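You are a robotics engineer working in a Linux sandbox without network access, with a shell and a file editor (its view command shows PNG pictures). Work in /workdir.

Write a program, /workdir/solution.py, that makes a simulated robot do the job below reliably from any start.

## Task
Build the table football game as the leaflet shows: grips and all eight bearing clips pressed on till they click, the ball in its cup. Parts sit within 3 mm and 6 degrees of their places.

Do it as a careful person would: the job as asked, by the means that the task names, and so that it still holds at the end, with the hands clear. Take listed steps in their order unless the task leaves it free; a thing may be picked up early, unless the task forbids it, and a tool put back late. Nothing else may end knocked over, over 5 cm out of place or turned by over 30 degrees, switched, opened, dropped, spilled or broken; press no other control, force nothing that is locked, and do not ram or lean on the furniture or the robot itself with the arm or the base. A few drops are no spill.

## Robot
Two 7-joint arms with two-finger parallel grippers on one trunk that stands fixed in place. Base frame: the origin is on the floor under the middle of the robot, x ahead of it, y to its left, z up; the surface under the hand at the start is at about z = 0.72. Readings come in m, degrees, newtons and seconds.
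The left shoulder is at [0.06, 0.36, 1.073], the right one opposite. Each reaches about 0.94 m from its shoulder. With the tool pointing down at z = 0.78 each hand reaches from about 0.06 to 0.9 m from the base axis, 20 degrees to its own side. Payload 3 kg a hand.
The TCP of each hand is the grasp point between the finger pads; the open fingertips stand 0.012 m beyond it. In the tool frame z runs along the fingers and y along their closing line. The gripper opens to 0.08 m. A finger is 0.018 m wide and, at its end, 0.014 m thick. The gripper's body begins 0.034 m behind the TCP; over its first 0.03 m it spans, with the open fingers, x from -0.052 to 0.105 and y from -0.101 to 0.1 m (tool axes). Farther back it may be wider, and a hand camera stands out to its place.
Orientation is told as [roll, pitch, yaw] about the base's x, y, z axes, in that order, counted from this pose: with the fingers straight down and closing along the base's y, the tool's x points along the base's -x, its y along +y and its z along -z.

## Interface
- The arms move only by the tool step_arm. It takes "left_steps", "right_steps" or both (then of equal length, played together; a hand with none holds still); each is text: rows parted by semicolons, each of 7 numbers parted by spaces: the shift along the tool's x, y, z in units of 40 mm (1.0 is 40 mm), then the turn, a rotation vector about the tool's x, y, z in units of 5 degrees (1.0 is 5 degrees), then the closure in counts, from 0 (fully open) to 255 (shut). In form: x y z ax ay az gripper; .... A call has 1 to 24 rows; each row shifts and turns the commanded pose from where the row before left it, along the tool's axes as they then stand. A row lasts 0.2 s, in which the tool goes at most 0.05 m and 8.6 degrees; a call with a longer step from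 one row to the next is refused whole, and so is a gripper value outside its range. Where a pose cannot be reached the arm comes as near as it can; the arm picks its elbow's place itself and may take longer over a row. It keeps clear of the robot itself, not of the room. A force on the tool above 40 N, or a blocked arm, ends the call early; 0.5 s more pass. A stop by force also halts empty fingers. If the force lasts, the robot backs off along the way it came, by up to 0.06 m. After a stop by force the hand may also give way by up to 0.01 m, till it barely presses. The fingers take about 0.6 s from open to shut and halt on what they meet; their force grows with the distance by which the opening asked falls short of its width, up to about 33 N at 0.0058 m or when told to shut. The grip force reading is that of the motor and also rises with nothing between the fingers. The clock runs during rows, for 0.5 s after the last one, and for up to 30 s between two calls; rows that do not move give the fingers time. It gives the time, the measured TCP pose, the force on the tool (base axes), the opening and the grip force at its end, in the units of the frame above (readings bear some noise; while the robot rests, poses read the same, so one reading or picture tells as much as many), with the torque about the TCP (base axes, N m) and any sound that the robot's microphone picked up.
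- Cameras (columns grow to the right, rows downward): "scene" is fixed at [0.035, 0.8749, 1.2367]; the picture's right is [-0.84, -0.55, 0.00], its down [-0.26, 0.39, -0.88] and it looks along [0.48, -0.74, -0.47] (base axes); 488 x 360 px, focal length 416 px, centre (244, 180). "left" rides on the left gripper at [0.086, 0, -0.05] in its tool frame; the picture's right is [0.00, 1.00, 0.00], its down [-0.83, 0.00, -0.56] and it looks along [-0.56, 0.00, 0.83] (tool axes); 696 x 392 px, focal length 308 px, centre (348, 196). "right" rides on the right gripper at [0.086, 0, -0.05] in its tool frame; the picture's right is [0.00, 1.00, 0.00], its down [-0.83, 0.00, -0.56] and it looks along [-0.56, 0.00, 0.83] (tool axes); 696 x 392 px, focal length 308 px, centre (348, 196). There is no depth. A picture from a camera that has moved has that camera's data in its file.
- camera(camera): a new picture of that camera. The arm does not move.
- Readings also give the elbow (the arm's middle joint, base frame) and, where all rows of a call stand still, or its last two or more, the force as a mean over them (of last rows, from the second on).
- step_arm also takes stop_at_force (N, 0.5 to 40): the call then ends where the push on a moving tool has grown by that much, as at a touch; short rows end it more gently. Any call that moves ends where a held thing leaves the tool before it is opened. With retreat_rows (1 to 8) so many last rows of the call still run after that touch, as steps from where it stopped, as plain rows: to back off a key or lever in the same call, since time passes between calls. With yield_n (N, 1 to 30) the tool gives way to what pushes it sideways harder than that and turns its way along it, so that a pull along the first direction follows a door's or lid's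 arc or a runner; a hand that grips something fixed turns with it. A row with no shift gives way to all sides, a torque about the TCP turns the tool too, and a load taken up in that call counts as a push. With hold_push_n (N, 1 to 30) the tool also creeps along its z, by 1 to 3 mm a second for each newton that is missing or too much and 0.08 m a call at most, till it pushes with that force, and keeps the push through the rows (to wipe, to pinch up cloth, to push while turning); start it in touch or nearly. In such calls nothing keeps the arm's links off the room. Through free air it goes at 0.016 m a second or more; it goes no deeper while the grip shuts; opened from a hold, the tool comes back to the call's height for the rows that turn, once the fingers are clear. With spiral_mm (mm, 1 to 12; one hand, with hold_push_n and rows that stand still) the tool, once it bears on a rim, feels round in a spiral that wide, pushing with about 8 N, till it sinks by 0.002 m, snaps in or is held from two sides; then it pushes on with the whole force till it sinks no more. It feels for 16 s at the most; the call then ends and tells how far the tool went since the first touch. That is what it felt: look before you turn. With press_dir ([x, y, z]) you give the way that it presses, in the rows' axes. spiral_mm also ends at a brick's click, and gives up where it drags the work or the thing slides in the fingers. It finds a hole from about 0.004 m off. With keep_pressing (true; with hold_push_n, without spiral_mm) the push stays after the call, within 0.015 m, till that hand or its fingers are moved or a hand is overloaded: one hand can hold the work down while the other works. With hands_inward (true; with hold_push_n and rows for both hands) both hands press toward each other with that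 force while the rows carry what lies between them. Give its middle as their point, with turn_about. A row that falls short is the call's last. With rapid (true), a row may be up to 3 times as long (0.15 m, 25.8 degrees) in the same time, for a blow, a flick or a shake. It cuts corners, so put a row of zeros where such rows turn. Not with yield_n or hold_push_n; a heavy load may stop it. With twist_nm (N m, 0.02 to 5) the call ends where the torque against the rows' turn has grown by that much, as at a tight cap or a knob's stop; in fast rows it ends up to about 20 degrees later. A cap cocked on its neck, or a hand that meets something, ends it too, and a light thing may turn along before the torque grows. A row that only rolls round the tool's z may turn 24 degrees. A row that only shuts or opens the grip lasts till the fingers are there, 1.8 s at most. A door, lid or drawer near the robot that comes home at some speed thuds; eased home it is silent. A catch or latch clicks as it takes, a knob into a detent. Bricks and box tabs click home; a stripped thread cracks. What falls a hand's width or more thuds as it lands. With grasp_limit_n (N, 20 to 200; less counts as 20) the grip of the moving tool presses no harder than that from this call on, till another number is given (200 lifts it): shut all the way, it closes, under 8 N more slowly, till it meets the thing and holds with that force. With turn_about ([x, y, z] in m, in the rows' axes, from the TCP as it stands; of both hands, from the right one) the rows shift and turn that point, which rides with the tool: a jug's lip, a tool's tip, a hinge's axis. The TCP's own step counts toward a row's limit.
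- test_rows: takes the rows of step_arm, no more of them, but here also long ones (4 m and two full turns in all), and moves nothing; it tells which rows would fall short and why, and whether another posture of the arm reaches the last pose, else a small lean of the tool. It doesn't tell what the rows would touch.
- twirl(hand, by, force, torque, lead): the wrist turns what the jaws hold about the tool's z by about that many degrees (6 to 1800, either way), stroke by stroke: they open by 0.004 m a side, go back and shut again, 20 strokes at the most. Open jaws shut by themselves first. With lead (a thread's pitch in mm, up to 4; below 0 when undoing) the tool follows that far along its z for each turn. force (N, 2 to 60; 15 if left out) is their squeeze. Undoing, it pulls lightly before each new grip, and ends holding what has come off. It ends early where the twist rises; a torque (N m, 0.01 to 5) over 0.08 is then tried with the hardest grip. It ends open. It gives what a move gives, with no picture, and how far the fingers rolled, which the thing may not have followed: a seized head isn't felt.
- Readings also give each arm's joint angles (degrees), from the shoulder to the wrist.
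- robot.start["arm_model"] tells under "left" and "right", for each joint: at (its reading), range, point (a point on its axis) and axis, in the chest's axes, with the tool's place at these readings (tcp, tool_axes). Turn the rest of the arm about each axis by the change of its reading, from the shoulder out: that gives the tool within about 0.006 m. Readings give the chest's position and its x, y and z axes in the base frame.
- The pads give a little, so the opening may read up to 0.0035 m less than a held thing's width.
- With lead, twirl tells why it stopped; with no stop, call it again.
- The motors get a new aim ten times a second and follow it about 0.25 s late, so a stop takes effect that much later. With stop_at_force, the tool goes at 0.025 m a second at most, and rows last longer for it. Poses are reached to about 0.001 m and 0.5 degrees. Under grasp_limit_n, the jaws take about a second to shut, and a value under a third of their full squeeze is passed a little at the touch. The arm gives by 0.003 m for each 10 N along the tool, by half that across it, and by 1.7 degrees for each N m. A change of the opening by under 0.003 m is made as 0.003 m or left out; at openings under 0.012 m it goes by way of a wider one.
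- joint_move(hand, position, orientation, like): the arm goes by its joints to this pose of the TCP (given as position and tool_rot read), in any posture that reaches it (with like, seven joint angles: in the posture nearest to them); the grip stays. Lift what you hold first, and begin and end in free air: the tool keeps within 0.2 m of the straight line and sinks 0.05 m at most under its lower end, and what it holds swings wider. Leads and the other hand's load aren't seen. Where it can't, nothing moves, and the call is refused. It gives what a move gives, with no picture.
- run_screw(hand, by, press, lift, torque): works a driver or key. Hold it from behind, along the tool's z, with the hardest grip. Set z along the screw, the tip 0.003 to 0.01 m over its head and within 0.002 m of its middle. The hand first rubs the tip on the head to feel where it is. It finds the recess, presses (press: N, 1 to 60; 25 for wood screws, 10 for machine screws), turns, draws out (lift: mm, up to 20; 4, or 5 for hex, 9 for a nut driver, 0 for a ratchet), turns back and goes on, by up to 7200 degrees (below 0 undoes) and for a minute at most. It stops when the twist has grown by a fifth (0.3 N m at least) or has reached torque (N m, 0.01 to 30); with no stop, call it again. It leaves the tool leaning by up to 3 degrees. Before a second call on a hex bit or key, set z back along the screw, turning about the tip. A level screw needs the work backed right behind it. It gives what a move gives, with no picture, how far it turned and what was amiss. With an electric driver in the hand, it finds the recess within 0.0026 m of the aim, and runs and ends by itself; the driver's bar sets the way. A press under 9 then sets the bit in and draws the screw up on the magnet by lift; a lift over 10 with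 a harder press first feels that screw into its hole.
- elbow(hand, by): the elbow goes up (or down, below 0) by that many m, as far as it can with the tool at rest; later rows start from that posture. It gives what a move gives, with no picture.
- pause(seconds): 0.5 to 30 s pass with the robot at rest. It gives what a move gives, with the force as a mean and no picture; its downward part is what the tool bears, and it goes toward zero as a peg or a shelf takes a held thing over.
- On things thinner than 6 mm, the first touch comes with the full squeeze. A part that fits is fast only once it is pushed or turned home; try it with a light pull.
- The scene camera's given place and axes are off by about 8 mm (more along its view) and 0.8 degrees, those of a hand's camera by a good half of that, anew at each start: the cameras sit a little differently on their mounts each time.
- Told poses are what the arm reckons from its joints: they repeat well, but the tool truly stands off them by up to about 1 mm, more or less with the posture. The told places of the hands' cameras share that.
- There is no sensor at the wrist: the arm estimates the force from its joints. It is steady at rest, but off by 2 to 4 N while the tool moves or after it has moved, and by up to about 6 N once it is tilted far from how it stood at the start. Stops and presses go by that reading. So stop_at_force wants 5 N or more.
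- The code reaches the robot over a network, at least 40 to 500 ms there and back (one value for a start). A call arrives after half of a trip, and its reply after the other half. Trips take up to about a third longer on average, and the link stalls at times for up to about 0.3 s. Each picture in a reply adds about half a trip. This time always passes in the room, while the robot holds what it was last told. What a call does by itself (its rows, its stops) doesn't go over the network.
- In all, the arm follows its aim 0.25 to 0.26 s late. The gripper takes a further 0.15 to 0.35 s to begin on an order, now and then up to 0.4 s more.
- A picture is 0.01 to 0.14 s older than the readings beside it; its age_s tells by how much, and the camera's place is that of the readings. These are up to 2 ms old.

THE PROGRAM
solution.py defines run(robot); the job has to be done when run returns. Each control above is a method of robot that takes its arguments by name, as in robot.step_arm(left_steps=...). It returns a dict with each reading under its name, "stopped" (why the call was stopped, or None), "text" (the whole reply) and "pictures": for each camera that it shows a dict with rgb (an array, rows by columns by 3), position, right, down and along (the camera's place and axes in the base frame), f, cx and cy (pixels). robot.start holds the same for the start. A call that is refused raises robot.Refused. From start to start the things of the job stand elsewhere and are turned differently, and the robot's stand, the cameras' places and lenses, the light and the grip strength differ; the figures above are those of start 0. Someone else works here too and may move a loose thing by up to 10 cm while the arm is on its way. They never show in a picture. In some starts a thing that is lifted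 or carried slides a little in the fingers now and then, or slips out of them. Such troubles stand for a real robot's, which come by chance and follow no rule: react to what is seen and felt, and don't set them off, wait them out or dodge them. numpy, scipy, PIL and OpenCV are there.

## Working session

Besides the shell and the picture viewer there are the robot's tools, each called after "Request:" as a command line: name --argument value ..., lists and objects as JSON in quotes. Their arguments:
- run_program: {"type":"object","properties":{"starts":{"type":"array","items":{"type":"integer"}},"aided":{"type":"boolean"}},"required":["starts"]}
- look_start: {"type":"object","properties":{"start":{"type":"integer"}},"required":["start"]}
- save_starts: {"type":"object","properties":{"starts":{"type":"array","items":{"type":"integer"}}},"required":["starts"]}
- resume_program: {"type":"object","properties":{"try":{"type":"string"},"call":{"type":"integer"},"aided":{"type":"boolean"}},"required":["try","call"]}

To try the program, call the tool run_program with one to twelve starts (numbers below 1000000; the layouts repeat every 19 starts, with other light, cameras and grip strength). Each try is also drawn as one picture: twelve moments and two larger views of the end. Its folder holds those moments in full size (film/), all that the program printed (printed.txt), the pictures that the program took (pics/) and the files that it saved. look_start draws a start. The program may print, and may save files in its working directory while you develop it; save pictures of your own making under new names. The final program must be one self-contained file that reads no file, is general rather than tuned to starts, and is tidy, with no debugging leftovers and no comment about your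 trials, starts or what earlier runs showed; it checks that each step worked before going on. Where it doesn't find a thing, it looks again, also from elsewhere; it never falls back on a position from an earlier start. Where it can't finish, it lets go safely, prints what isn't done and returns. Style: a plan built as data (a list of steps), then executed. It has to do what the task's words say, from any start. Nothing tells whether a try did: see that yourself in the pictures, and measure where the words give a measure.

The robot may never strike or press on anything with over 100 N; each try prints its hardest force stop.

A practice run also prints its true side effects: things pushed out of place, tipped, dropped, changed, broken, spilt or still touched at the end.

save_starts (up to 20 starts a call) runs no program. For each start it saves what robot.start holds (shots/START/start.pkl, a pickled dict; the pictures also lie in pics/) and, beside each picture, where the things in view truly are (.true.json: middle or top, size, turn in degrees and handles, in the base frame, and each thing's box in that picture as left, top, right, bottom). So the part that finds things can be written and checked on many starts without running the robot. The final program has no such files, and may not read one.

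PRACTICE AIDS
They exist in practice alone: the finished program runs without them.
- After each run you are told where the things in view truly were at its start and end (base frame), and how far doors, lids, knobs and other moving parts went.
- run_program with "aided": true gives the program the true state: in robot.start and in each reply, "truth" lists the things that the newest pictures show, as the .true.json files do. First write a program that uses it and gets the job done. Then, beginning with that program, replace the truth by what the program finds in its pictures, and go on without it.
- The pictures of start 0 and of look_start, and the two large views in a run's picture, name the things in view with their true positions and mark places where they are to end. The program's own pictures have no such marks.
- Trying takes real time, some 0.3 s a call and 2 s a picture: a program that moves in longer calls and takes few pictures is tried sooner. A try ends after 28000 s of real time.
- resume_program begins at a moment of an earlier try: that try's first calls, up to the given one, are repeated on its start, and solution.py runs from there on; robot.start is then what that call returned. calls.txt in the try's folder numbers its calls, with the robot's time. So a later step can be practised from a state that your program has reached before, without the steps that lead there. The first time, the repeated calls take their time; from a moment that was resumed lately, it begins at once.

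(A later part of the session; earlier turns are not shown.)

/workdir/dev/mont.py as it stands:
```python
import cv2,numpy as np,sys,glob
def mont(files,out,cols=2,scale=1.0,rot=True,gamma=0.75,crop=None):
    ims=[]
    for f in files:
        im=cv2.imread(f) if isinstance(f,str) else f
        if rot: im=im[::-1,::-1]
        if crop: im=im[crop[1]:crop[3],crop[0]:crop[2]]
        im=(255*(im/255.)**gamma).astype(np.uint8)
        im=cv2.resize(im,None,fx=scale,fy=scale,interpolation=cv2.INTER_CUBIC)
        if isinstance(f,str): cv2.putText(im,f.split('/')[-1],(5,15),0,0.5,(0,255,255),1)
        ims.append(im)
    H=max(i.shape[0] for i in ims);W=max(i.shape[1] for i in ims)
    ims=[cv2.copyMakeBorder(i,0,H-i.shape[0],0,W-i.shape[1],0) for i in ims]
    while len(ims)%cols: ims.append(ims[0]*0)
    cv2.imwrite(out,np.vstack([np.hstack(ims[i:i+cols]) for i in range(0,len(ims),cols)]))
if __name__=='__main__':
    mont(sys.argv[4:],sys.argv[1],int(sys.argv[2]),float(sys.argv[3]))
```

View /tmp/a.png

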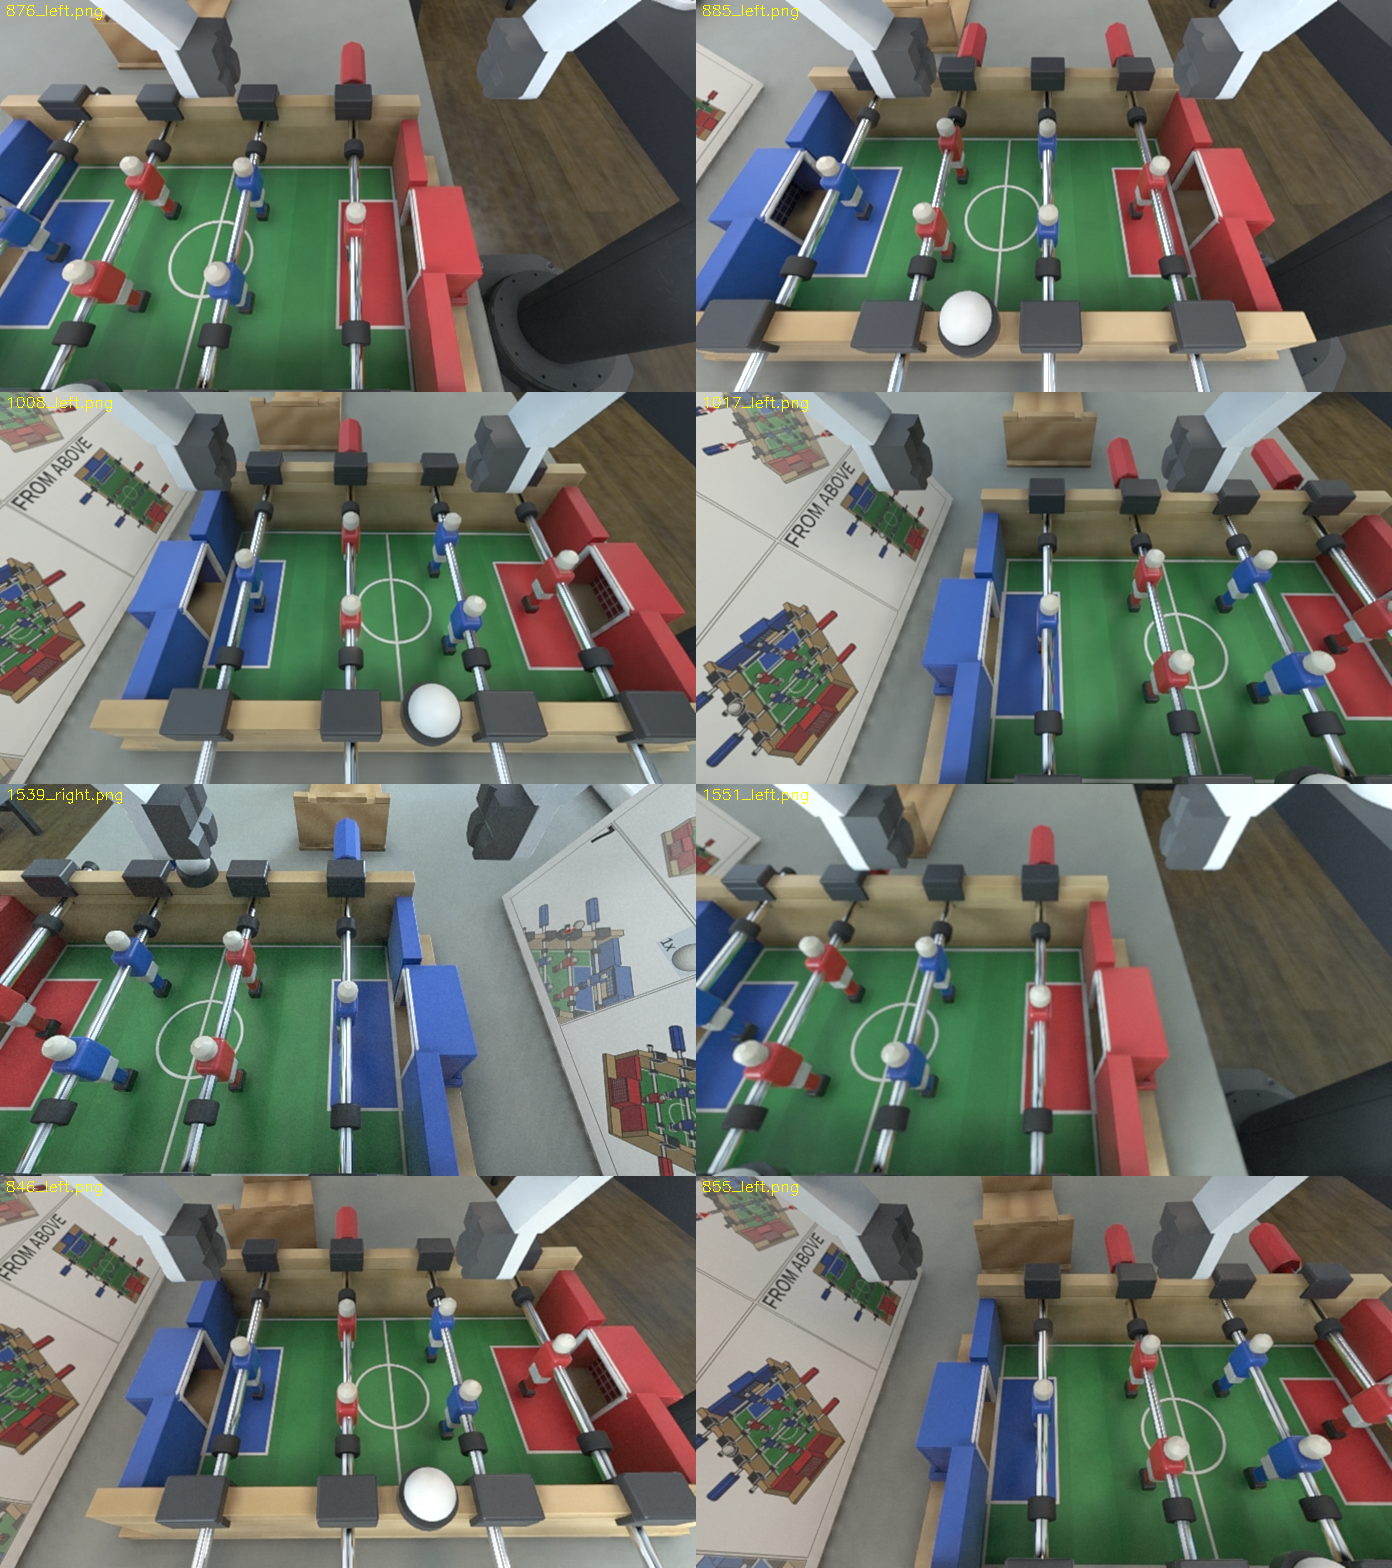

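View /tmp/b.png

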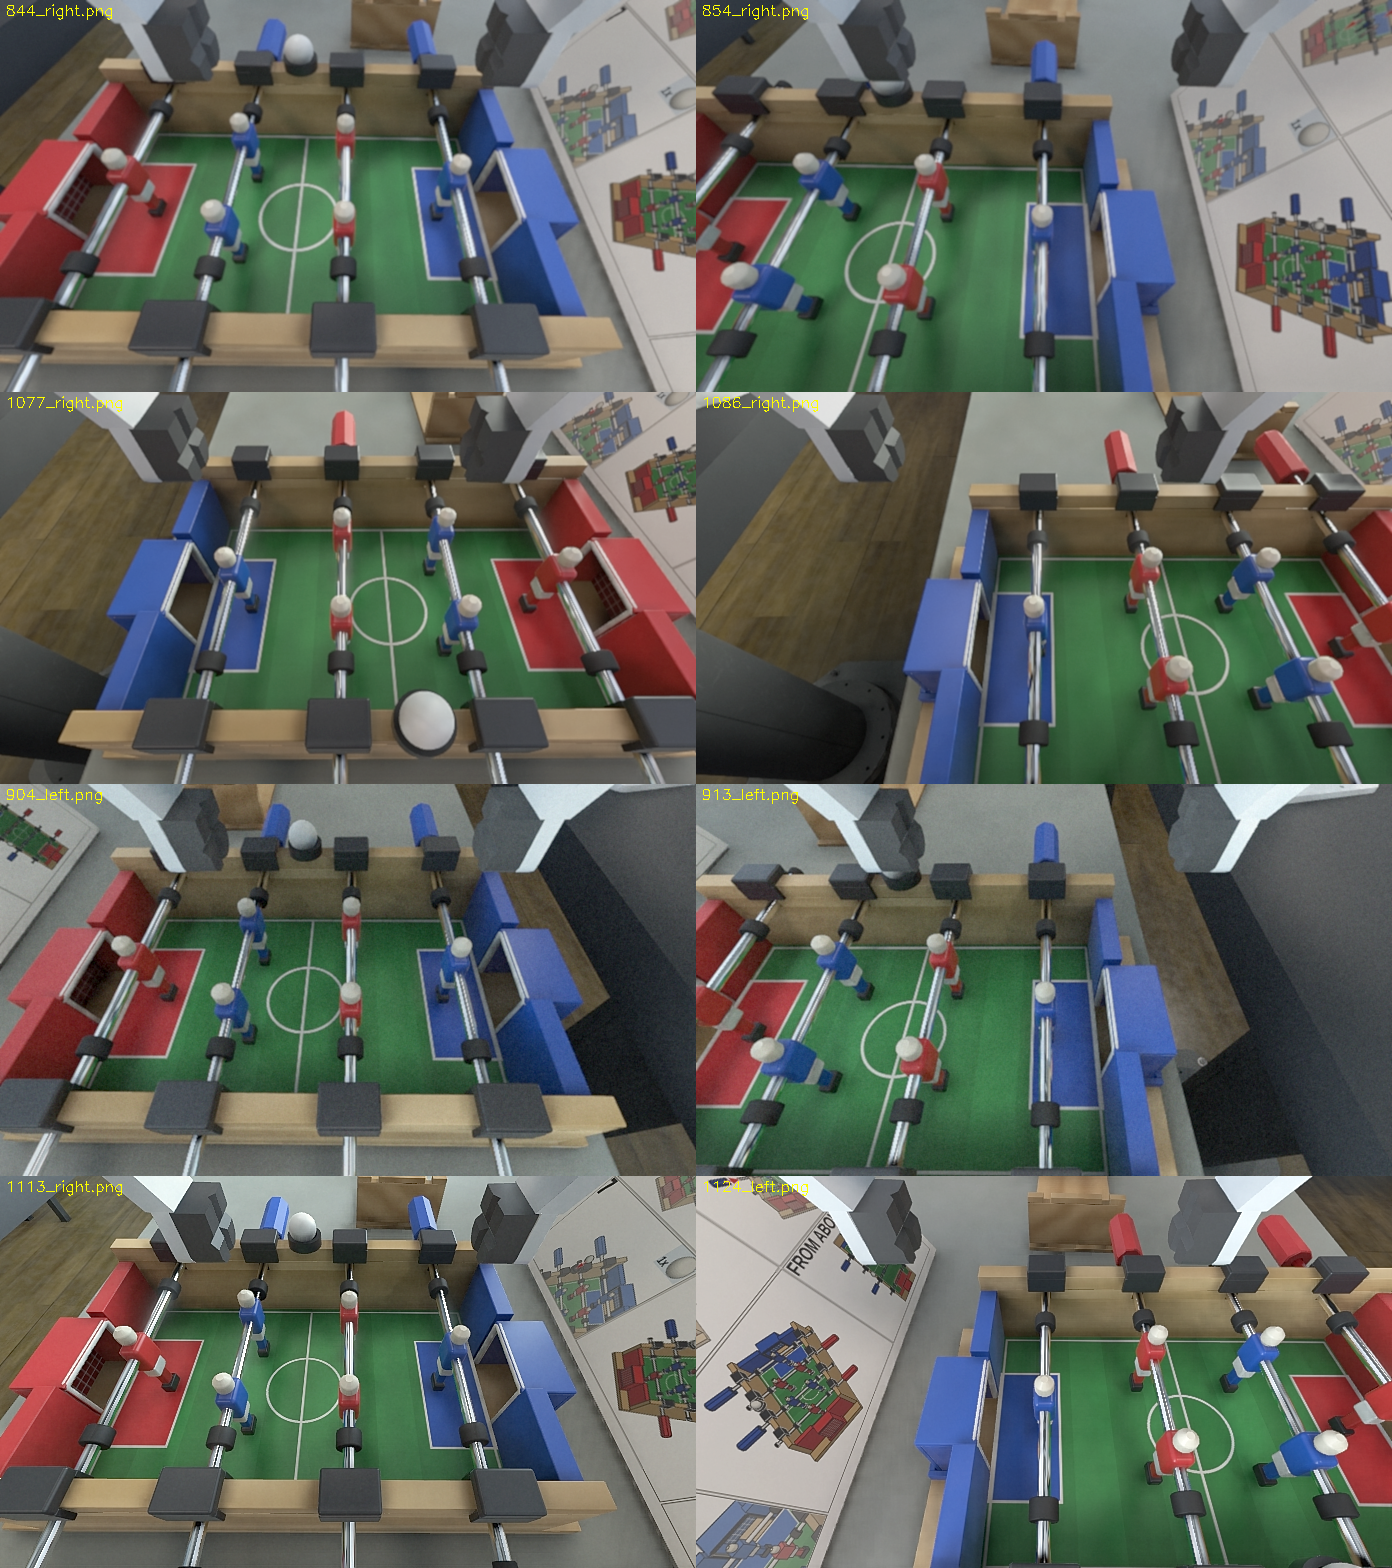

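View /tmp/c.png

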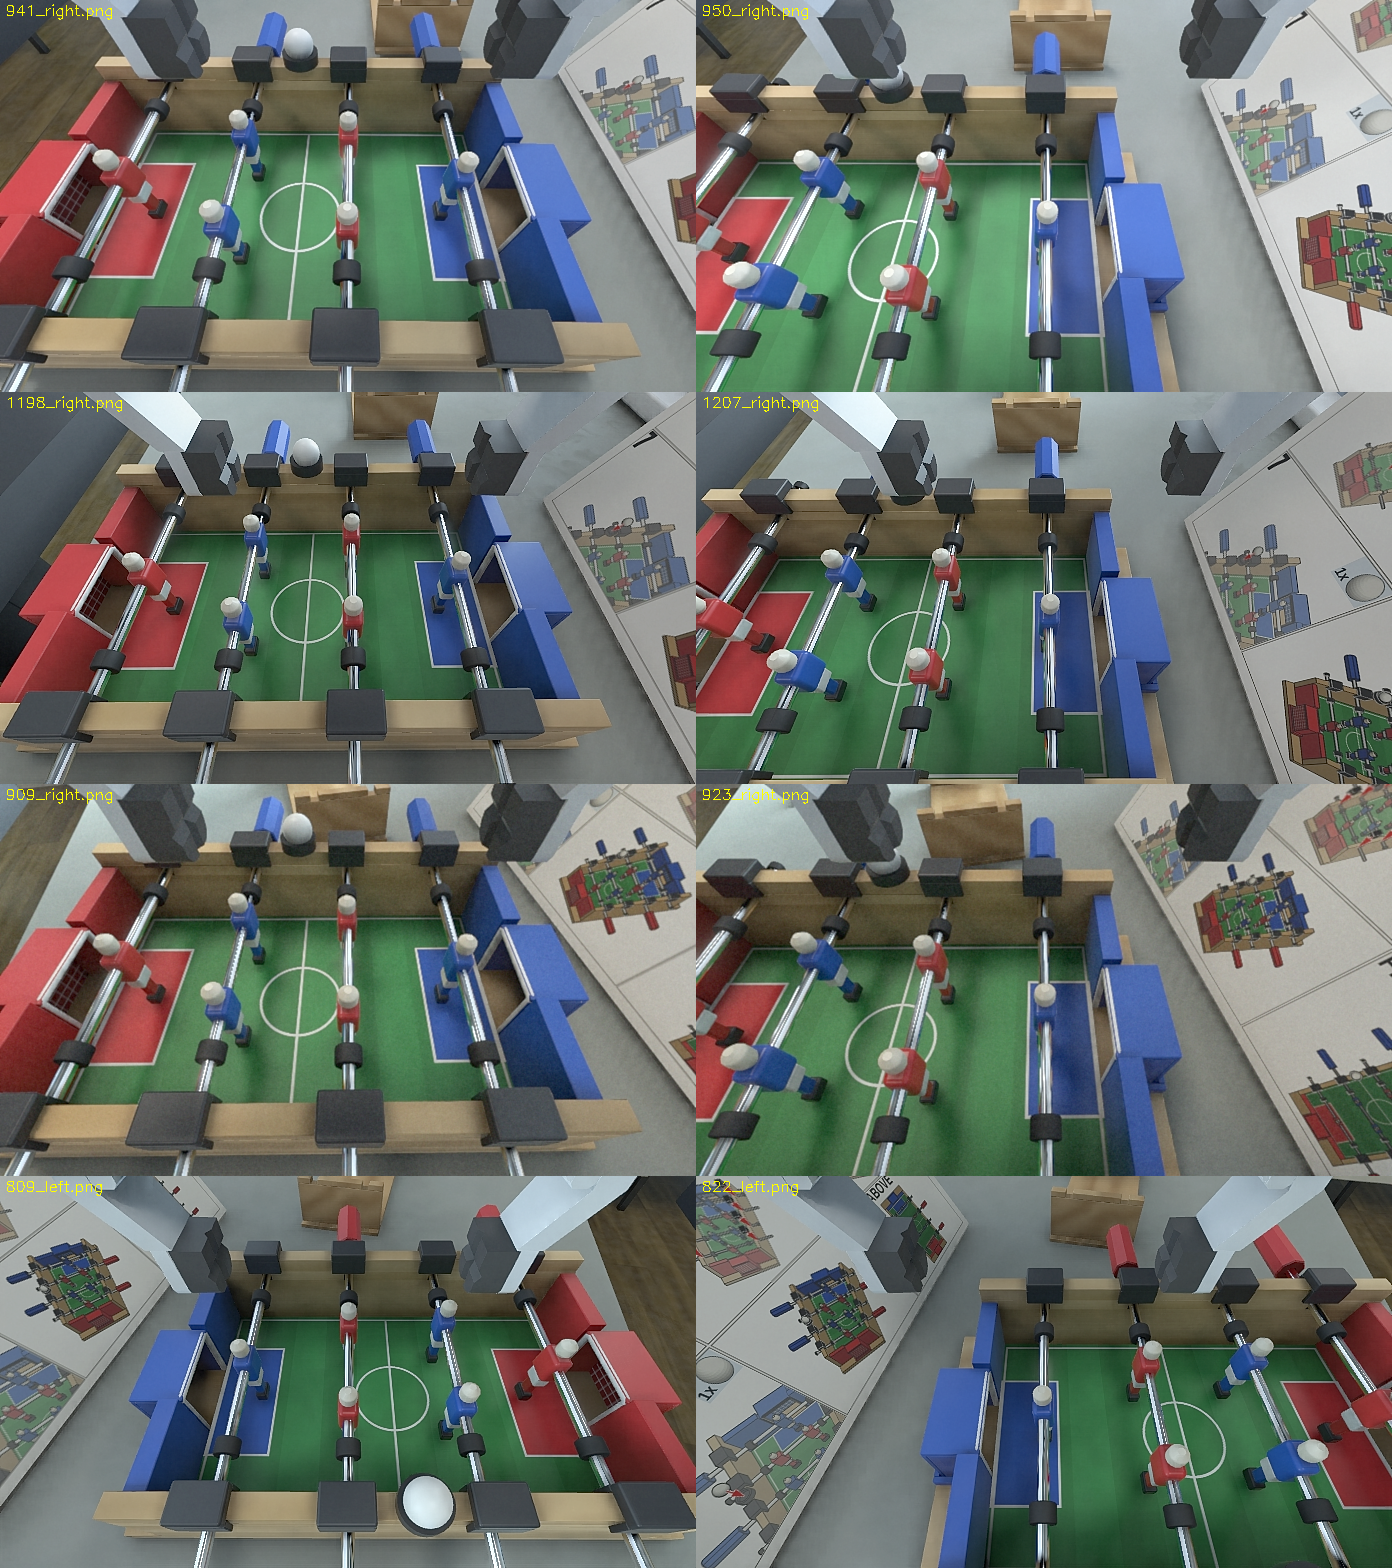

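```bash
cd /workdir; ls runs/038_start505 runs/038_start505/film; python - <<'E'
import cv2,numpy as np
a=[]
for n in ('1077','1080','1083','1086'):
    im=cv2.imread(f'runs/038_start505/pics/{n}_right.png')[::-1,::-1][0:150]
    a.append(cv2.resize((255*(im/255.)**0.7).astype(np.uint8),None,fx=2,fy=2,interpolation=cv2.INTER_CUBIC))
cv2.imwrite('/tmp/d.png',np.vstack(a))
E
for s in 501 502 504; do echo == $s; cat runs/038_start$s/printed.txt; grep -n -i "force" runs/038_start$s/calls.txt | cut -c1-160 | head -5; done; head -5 runs/038_start504/calls.txt | cut -c1-200
```

```text
runs/038_start505:
calls.txt
film
film.png
pics
printed.txt
solution.py

runs/038_start505/film:
00_0s.png
01_37s.png
02_115s.png
03_174s.png
04_278s.png
05_385s.png
06_595s.png
07_818s.png
08_1008s.png
09_1180s.png
10_1456s.png
11_1668s.png
== 501
make room: the clip has slipped out
press blue grip on the blue striker rod: the left hand fell short by 1 mm (stopped in row 3 (left hand): the held thing left the tool; the commanded pose is now the measured one)
The game is built.
== 502
lower red goal: the fingers did not shut on the goal as they should
lower red goal: the right hand fell short by 1 mm (stopped in row 3 (right hand): the held thing left the tool; the commanded pose is now the measured one)
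lower blue goal: the goal does not go in
press clip on the blue striker rod at the cup's wall: the clip did not click
press clip on the blue striker rod at the cup's wall: the left hand fell short by 18 mm (None)
straighten rods: the men do not stay upright
straighten rods: the men do not stay upright
The game is built.
== 504
The game is built.
1 2.7 s joint_move
2 4.0 s step_arm
3 6.6 s joint_move
4 7.9 s step_arm
5 8.0 s camera
```

View /workdir/runs/038_start505/film.png

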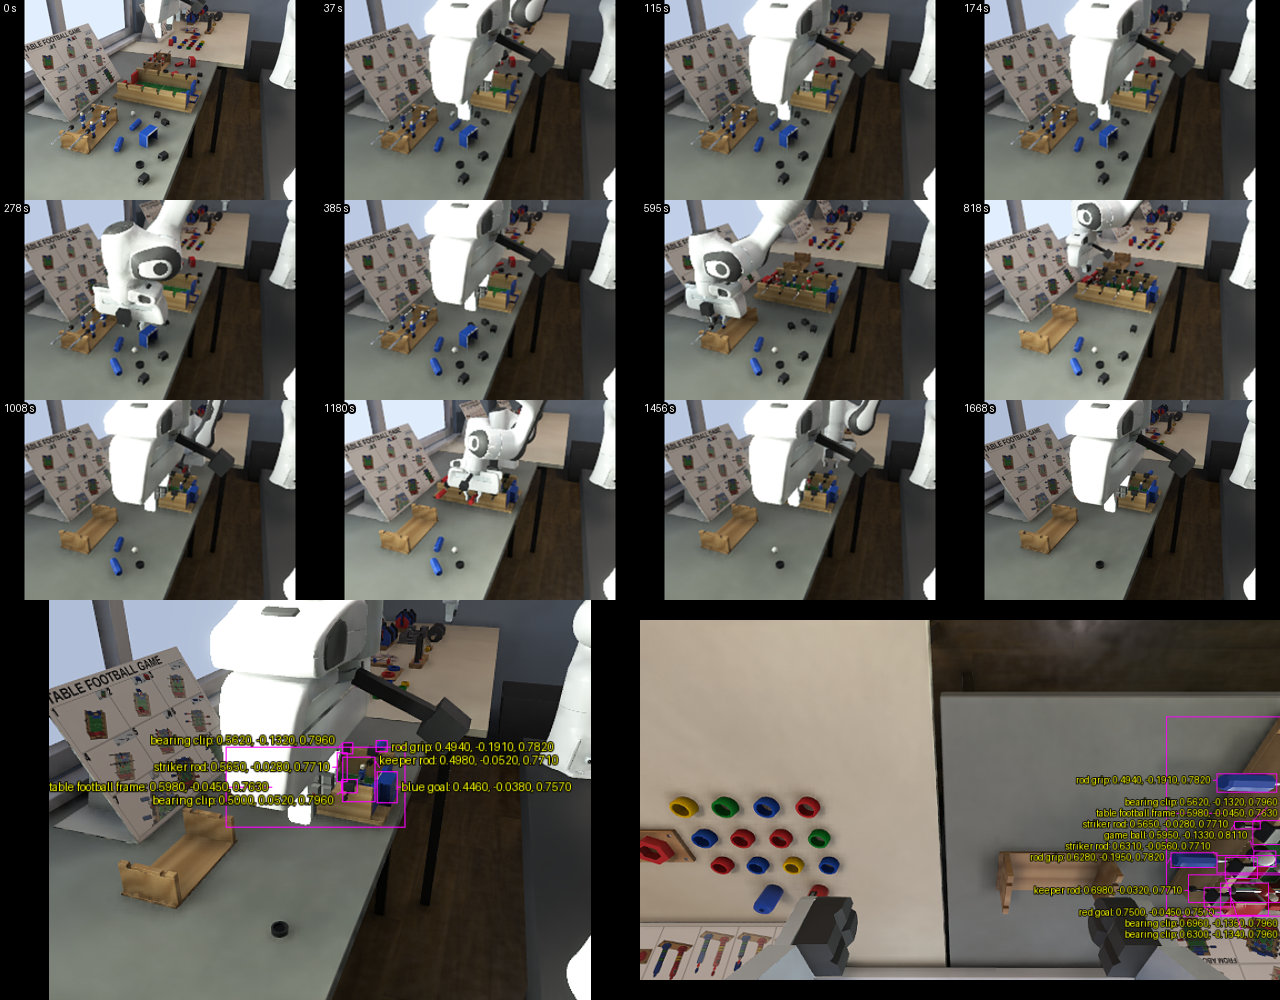

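View /tmp/d.png

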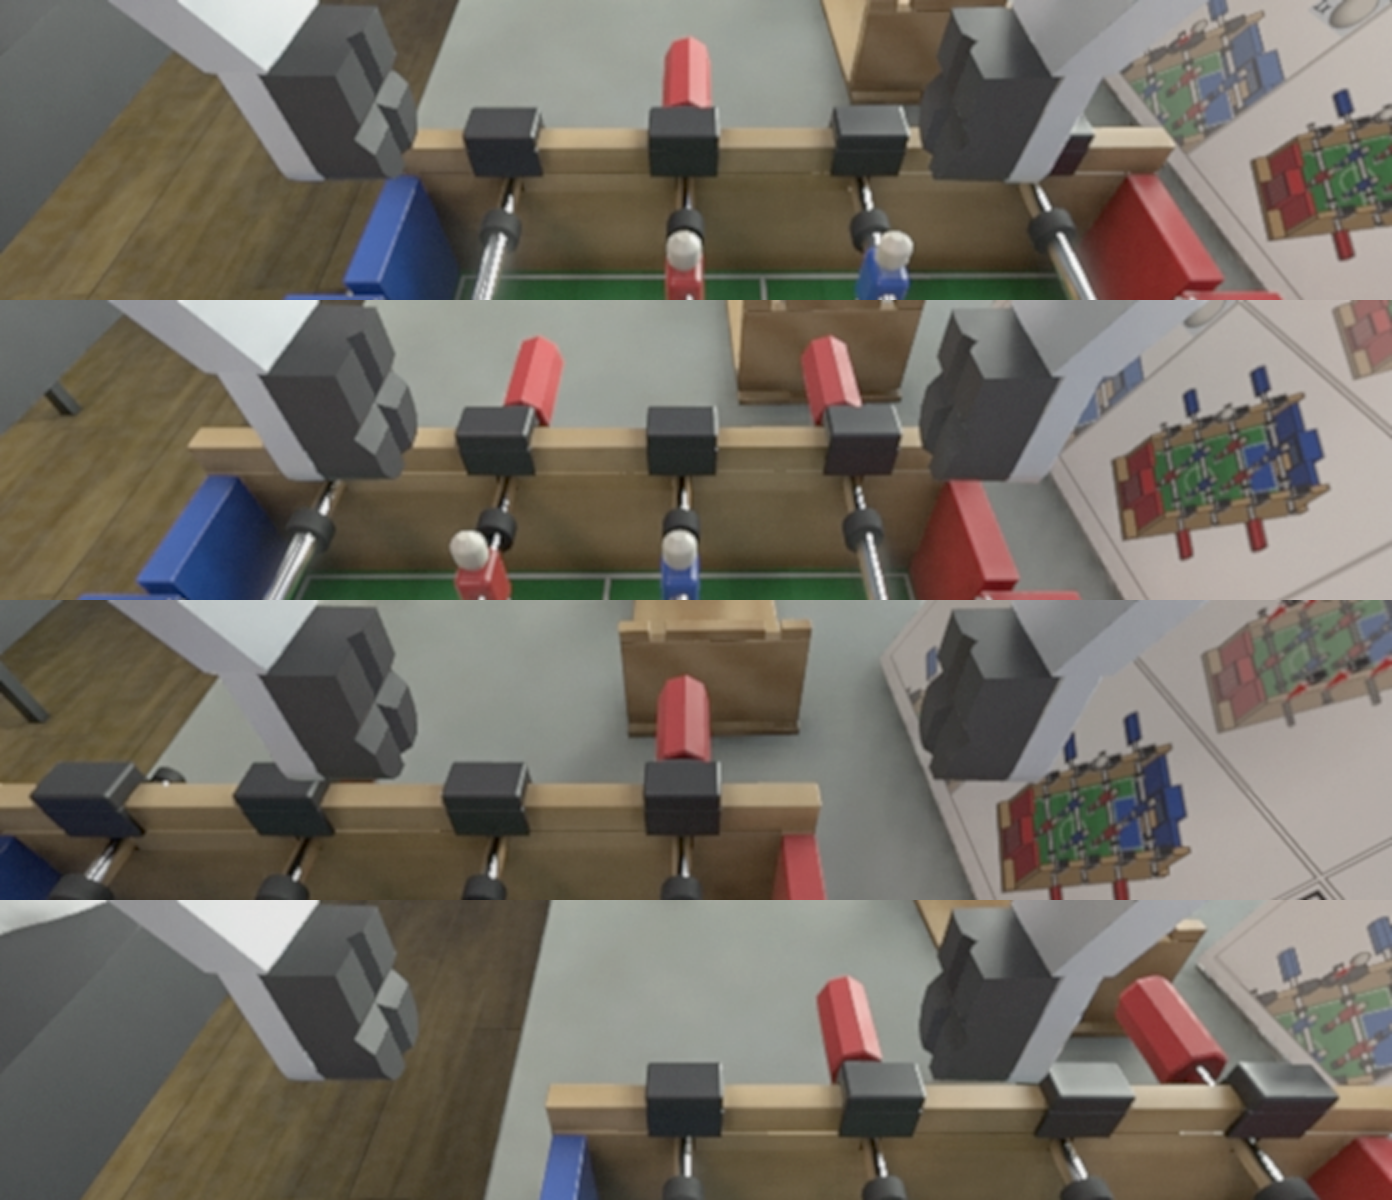

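```bash
cd /workdir; grep -n "ring" solution.py | grep -v "bearing\|spring\|during\|string\|steering" | head -12; grep -n "def press_clip" -A62 solution.py; grep -n "def press_grip" -A70 solution.py
```

```text
87:def ring(radius, count):
252:    if kind == "ring":
594:         ("black", ["clip", "ring"], 150, 3500), ("white", ["ball"], 100, 900)]
595:YAWS = {"frame": range(0, 360, 6), "rack": range(0, 180, 6), "ring": [0], "ball": [0], **dict.fromkeys(MEN, range(0, 180, 10))}
1269:LOOSE = {"goal", "grip", "clip", "ring", "ball"}
1305:        """The known ground and some more points, which are kept off the neighbouring work places."""
1473:        """Brings the list of things up to date around a point."""
1560:            ring = rough(model("ring"), shift(*thing.middle[:2], TABLE))
1561:            if ring.score > best.score:
1562:                thing.kind, best = "ring", ring
1817:        """Makes way for the fingers to get at a part that they cannot take at all, rather without barring its seat."""
1840:        for length, (x, y) in product((0.025, 0.042, 0.063, 0.084), ring(1, 8)):
2056:    def press_clip(self, step):
2057-        hand, socket = self.bring(step)
2058-        socket.enter(OFFSETS["clip"], 17, -2, 8.3)
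2059-        self.press_on(step, hand, socket.inward)
2060-        if not hand.clicked:
2061-            raise Trouble("the clip did not click")
2062-        self.let_go(hand)
2063-
2064-    def press_grip(self, step):
2065-        """The other hand's shut fingers stand behind the rod's cap and take the push."""
2066-        self.clear_seat(step)
2067-        self.make_room(step)
2068-        self.set_rod(step, -SETBACKS[np.argmin(self.clear_seat(step))], 3 * MM, 90 * DEG)
2069-        hand, socket = self.bring(step)
2070-        poses, costs = self.stands(step, socket.seat)
2071-        brace, stand = self.other(hand), poses[costs.argmin()]
2072-        clear = pose(socket.inward * 0.007) @ stand
2073-
2074-        def take_stand():
2075-            brace.aim = brace.T
2076-            brace.approach(stand)
2077-
2078-        brace.set_opening(0, now=False)
2079-        self.travel(brace, self.hover(brace, clear), alone=False)
2080-        brace.approach(clear)
2081-        take_stand()
2082-        hand.approach(socket.tool(0, 0, BORE + 6))
2083-        socket.enter(OFFSETS["grip"], BORE + 6, -6, 12, take_stand)
2084-        self.press_on(step, hand, socket.inward)
2085-        hand.move(socket.tool(0, 0, 0), settle=True)
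2086-        brace.aim = brace.T
2087-        brace.move(clear, self.hover(brace, clear))
2088-        if not hand.clicked:
2089-            hand.feel(socket.tool(0, 0, BORE + 30), force=12)
2090-            raise Trouble("the grip did not click")
2091-        self.laid_rod(step).T = rod_seat(*step.rod)
2092-        home = self.frame.T @ self.built[step].T
2093-        hand.feel(socket.tool(0, 0, (socket.seat - home)[:3, 3] @ socket.inward / MM))
2094-        self.let_go(hand)
2095-
2096-    def fit_rod(self, shape, seat, view, sag=0.3):
2097-        """A rod in its bearings, where it may have slid and rolled, and may lie higher by sag (mm)."""
2098-        others = [item for item in self.scene() if item[0] is not shape]
2099-        freedom = np.array([0.5 * MM, 6 * MM, sag * MM, sag * MM / 0.09, 8 * DEG, 1e-6])
2100-        starts = [seat @ shift(y=y * MM) @ turn("y", lean) for y, lean in product((0, -9, 9, -18, 18), (0, -15, 15, -42, 42))]
2101-        return max((fit([view], shape, T, freedom, (10, 6, 4, 2), others, T) for T in starts), key=lambda result: result.score)
2102-
2103-    def set_rod(self, step, wanted, play, most_lean, side=1):
2104-        """Slides a rod till it is within play of the wanted shift from its middle, and its men lean no more than they may.
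2105-
2106-        Pinching a man stands him upright; the rod is then left leaning on its slot's side, so that it keeps so.
2107-        Tells whether the rod had to be touched.
2108-        """
2109-        grasps = [grasp_at((0, y, 4), yaw, 0, 10.8, 22, roll=0) for y, yaw in product(MEN[step.rod[0]], (90, -90))]
2110-        rod, seat = self.laid_rod(step), rod_seat(*step.rod)
2111-        relief = Relief([item for item in self.scene() if item[0] is not rod.shape], self.ground)
2112-        ways = self.any_ways(grasps)
2113-        way = ways[self.pick_costs([self.frame.T @ rod.T], ways, relief).argmin()]
2114-        hand, touched = way.hand, False
2115-        for aside in np.multiply(side, (1, -1, 1.6, -1.6, 2.2, -2.2, 0)):
2116-            hand.set_opening(0.08, now=False)
2117-            self.travel(hand, raised(self.frame.T @ rod.T @ way.grasp.T, 0.1))
2118-            view = hand.view()
2064:    def press_grip(self, step):
2065-        """The other hand's shut fingers stand behind the rod's cap and take the push."""
2066-        self.clear_seat(step)
2067-        self.make_room(step)
2068-        self.set_rod(step, -SETBACKS[np.argmin(self.clear_seat(step))], 3 * MM, 90 * DEG)
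2069-        hand, socket = self.bring(step)
2070-        poses, costs = self.stands(step, socket.seat)
2071-        brace, stand = self.other(hand), poses[costs.argmin()]
2072-        clear = pose(socket.inward * 0.007) @ stand
2073-
2074-        def take_stand():
2075-            brace.aim = brace.T
2076-            brace.approach(stand)
2077-
2078-        brace.set_opening(0, now=False)
2079-        self.travel(brace, self.hover(brace, clear), alone=False)
2080-        brace.approach(clear)
2081-        take_stand()
2082-        hand.approach(socket.tool(0, 0, BORE + 6))
2083-        socket.enter(OFFSETS["grip"], BORE + 6, -6, 12, take_stand)
2084-        self.press_on(step, hand, socket.inward)
2085-        hand.move(socket.tool(0, 0, 0), settle=True)
2086-        brace.aim = brace.T
2087-        brace.move(clear, self.hover(brace, clear))
2088-        if not hand.clicked:
2089-            hand.feel(socket.tool(0, 0, BORE + 30), force=12)
2090-            raise Trouble("the grip did not click")
2091-        self.laid_rod(step).T = rod_seat(*step.rod)
2092-        home = self.frame.T @ self.built[step].T
2093-        hand.feel(socket.tool(0, 0, (socket.seat - home)[:3, 3] @ socket.inward / MM))
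2094-        self.let_go(hand)
2095-
2096-    def fit_rod(self, shape, seat, view, sag=0.3):
2097-        """A rod in its bearings, where it may have slid and rolled, and may lie higher by sag (mm)."""
2098-        others = [item for item in self.scene() if item[0] is not shape]
2099-        freedom = np.array([0.5 * MM, 6 * MM, sag * MM, sag * MM / 0.09, 8 * DEG, 1e-6])
2100-        starts = [seat @ shift(y=y * MM) @ turn("y", lean) for y, lean in product((0, -9, 9, -18, 18), (0, -15, 15, -42, 42))]
2101-        return max((fit([view], shape, T, freedom, (10, 6, 4, 2), others, T) for T in starts), key=lambda result: result.score)
2102-
2103-    def set_rod(self, step, wanted, play, most_lean, side=1):
2104-        """Slides a rod till it is within play of the wanted shift from its middle, and its men lean no more than they may.
2105-
2106-        Pinching a man stands him upright; the rod is then left leaning on its slot's side, so that it keeps so.
2107-        Tells whether the rod had to be touched.
2108-        """
2109-        grasps = [grasp_at((0, y, 4), yaw, 0, 10.8, 22, roll=0) for y, yaw in product(MEN[step.rod[0]], (90, -90))]
2110-        rod, seat = self.laid_rod(step), rod_seat(*step.rod)
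2111-        relief = Relief([item for item in self.scene() if item[0] is not rod.shape], self.ground)
2112-        ways = self.any_ways(grasps)
2113-        way = ways[self.pick_costs([self.frame.T @ rod.T], ways, relief).argmin()]
2114-        hand, touched = way.hand, False
2115-        for aside in np.multiply(side, (1, -1, 1.6, -1.6, 2.2, -2.2, 0)):
2116-            hand.set_opening(0.08, now=False)
2117-            self.travel(hand, raised(self.frame.T @ rod.T @ way.grasp.T, 0.1))
2118-            view = hand.view()
2119-            T = self.measure_frame(hand, view)
2120-            if T is None:
2121-                continue
2122-            result = self.fit_rod(rod.shape, T @ seat, view)
2123-            _, slide, _, _, lean, _ = twist(inv(T @ seat) @ result.T)
2124-            if result.score < 0.45:
2125-                raise Trouble("the rod is not seen in its bearings")
2126-            rod.T = seat @ shift(y=slide)
2127-            if abs(slide - wanted) < play and abs(lean) < most_lean:
2128-                return touched
2129-            start, end, touched = T @ rod.T, T @ seat @ shift(y=wanted), True
2130-            hand.set_opening(way.grasp.opening, now=False)
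2131-            hand.move(self.hover(hand, start @ way.grasp.T))
2132-            hand.approach(start @ way.grasp.T)
2133-            hand.set_opening(0)
2134-            hand.feel(end @ way.grasp.T, 0.003, 10)
```

```bash
cd /workdir; python dev/mont.py /tmp/e.png 1 1.6 runs/038_start502/pics/1544_left.png runs/038_start502/pics/1548_left.png; cmp solution.py runs/038_start511/solution.py && echo "same file as tested"; grep -n -i -E "DBG|truth|open\(|imwrite|imread|pickle|np\.(load|save)|trial|earlier run|start [0-9]|TODO|debug" solution.py; grep -n "print(" solution.py; grep -n "^import\|^from" solution.py; python -m pyflakes solution.py 2>&1 | head -5; tail -62 solution.py
```

```text
same file as tested
2225:            print(f"{step}: {trouble}")
2235:    print("Not done: " + "; ".join(map(str, undone)) if undone else "The game is built.")
7:from dataclasses import dataclass, replace
8:from functools import cache, cached_property
9:from itertools import product
11:import cv2
12:import numpy as np
13:from scipy.optimize import least_squares
14:from scipy.spatial.transform import Rotation
python3.13: No module named pyflakes
            if load:
                place = self.choose_spot(hand, load, load.grasp, [])
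                self.set_down(hand, load.home if place is None else place)

    def recover(self):
        """After a trouble: frees the hands, looks at the place again and picks up what has fallen."""
        hand = self.last_trip[0]
        where, dropped = hand.T[:3, 3], hand.slipped and hand.held
        if not dropped:
            self.bad_trips.append(self.last_trip)
        self.free_hands()
        self.look_again(where)
        if dropped:
            self.search(lambda: self.missing(dropped.name, 0.5) <= 0, where)
        if self.fallen:
            self.make_room()


# ---------------------------------------------------------------- the plan

RODS = sorted(SLOTS, key=lambda rod: rod[1] != "red")
PLAN = [
    Step("look_round"),
    Step("make_room"),
    *(Step("lower_goal", "goal", team) for team in ("red", "blue")),
    Step("make_room"),
    *(Step("lay_rod", *rod) for rod in RODS),
    *(Step("press_clip", "clip", rod=rod, wall=wall) for wall in (1, -1) for rod in SLOTS),
    *(Step("press_grip", "grip", rod[1], rod) for rod in RODS),
    Step("straighten_rods"),
    Step("place_ball", "ball"),
    Step("straighten_rods"),
    Step("clear_hands"),
]
OPTIONAL = {"make_room", "straighten_rods"}
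TRIES = 6


def carry_out(builder, step):
    """Tries a step till it has worked; tells whether it has."""
    builder.bad_trips.clear()
    for _ in range(TRIES):
        try:
            if builder.upset and builder.ground is not None:
                builder.recover()
            builder.upset = False
            if step not in builder.built:
                getattr(builder, step.action)(step)
            return True
        except (Trouble, ValueError, cv2.error) as trouble:  # the latter two: a picture that makes no sense
            builder.upset = True
            print(f"{step}: {trouble}")
    return False


def run(robot):
    builder, undone = Builder(robot), []
    for step in PLAN:
        stuck = any(earlier.action not in OPTIONAL for earlier in undone)
        if (stuck and step.action != "clear_hands") or not carry_out(builder, step):
            undone.append(step)
    print("Not done: " + "; ".join(map(str, undone)) if undone else "The game is built.")
```

View /tmp/e.png

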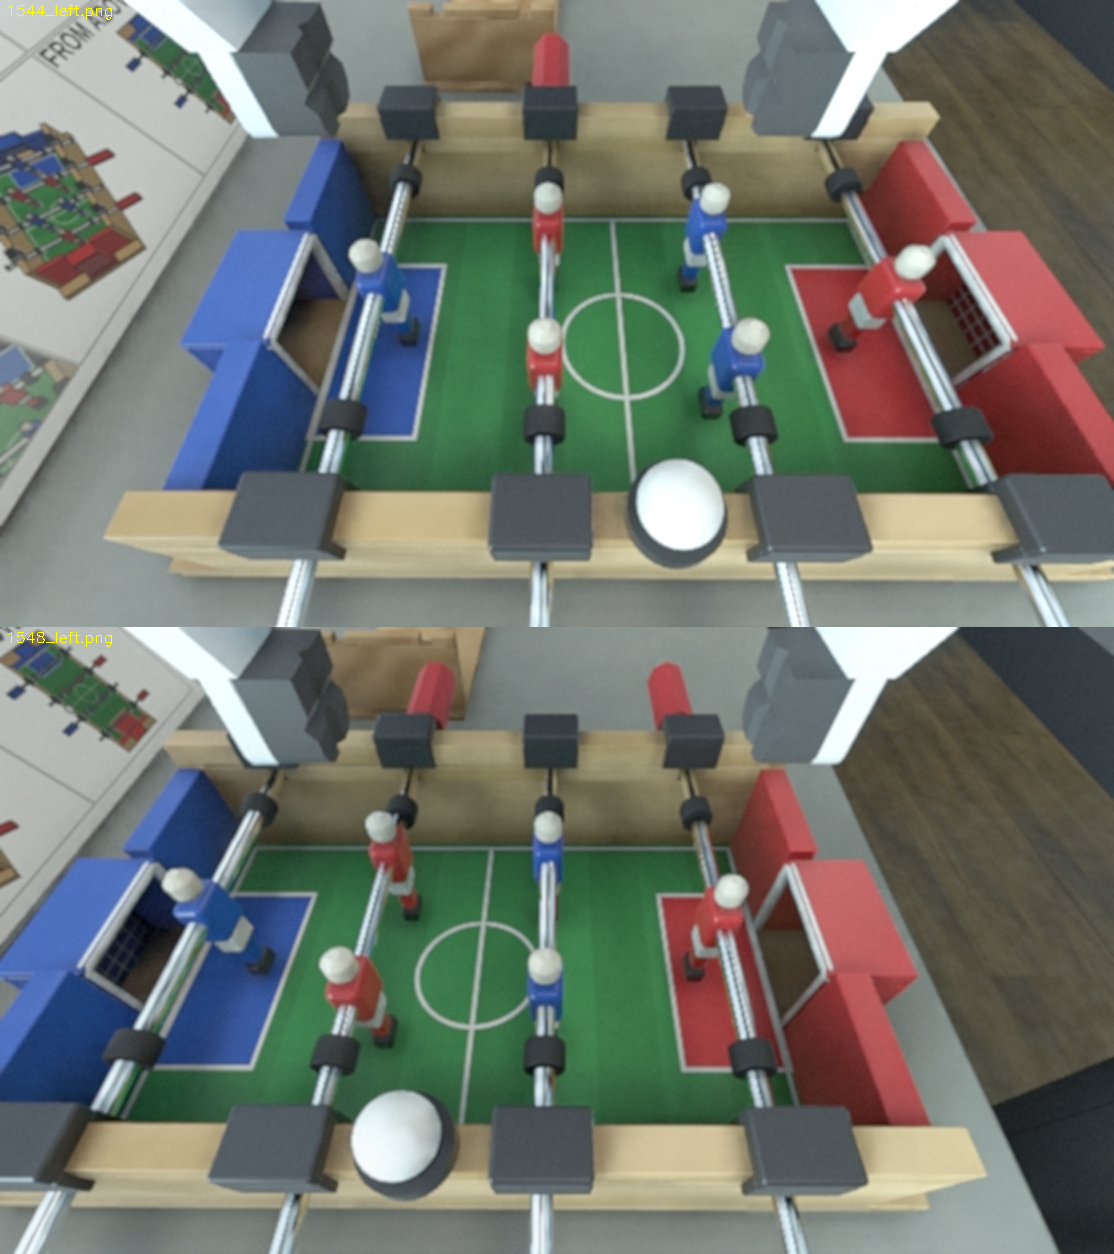

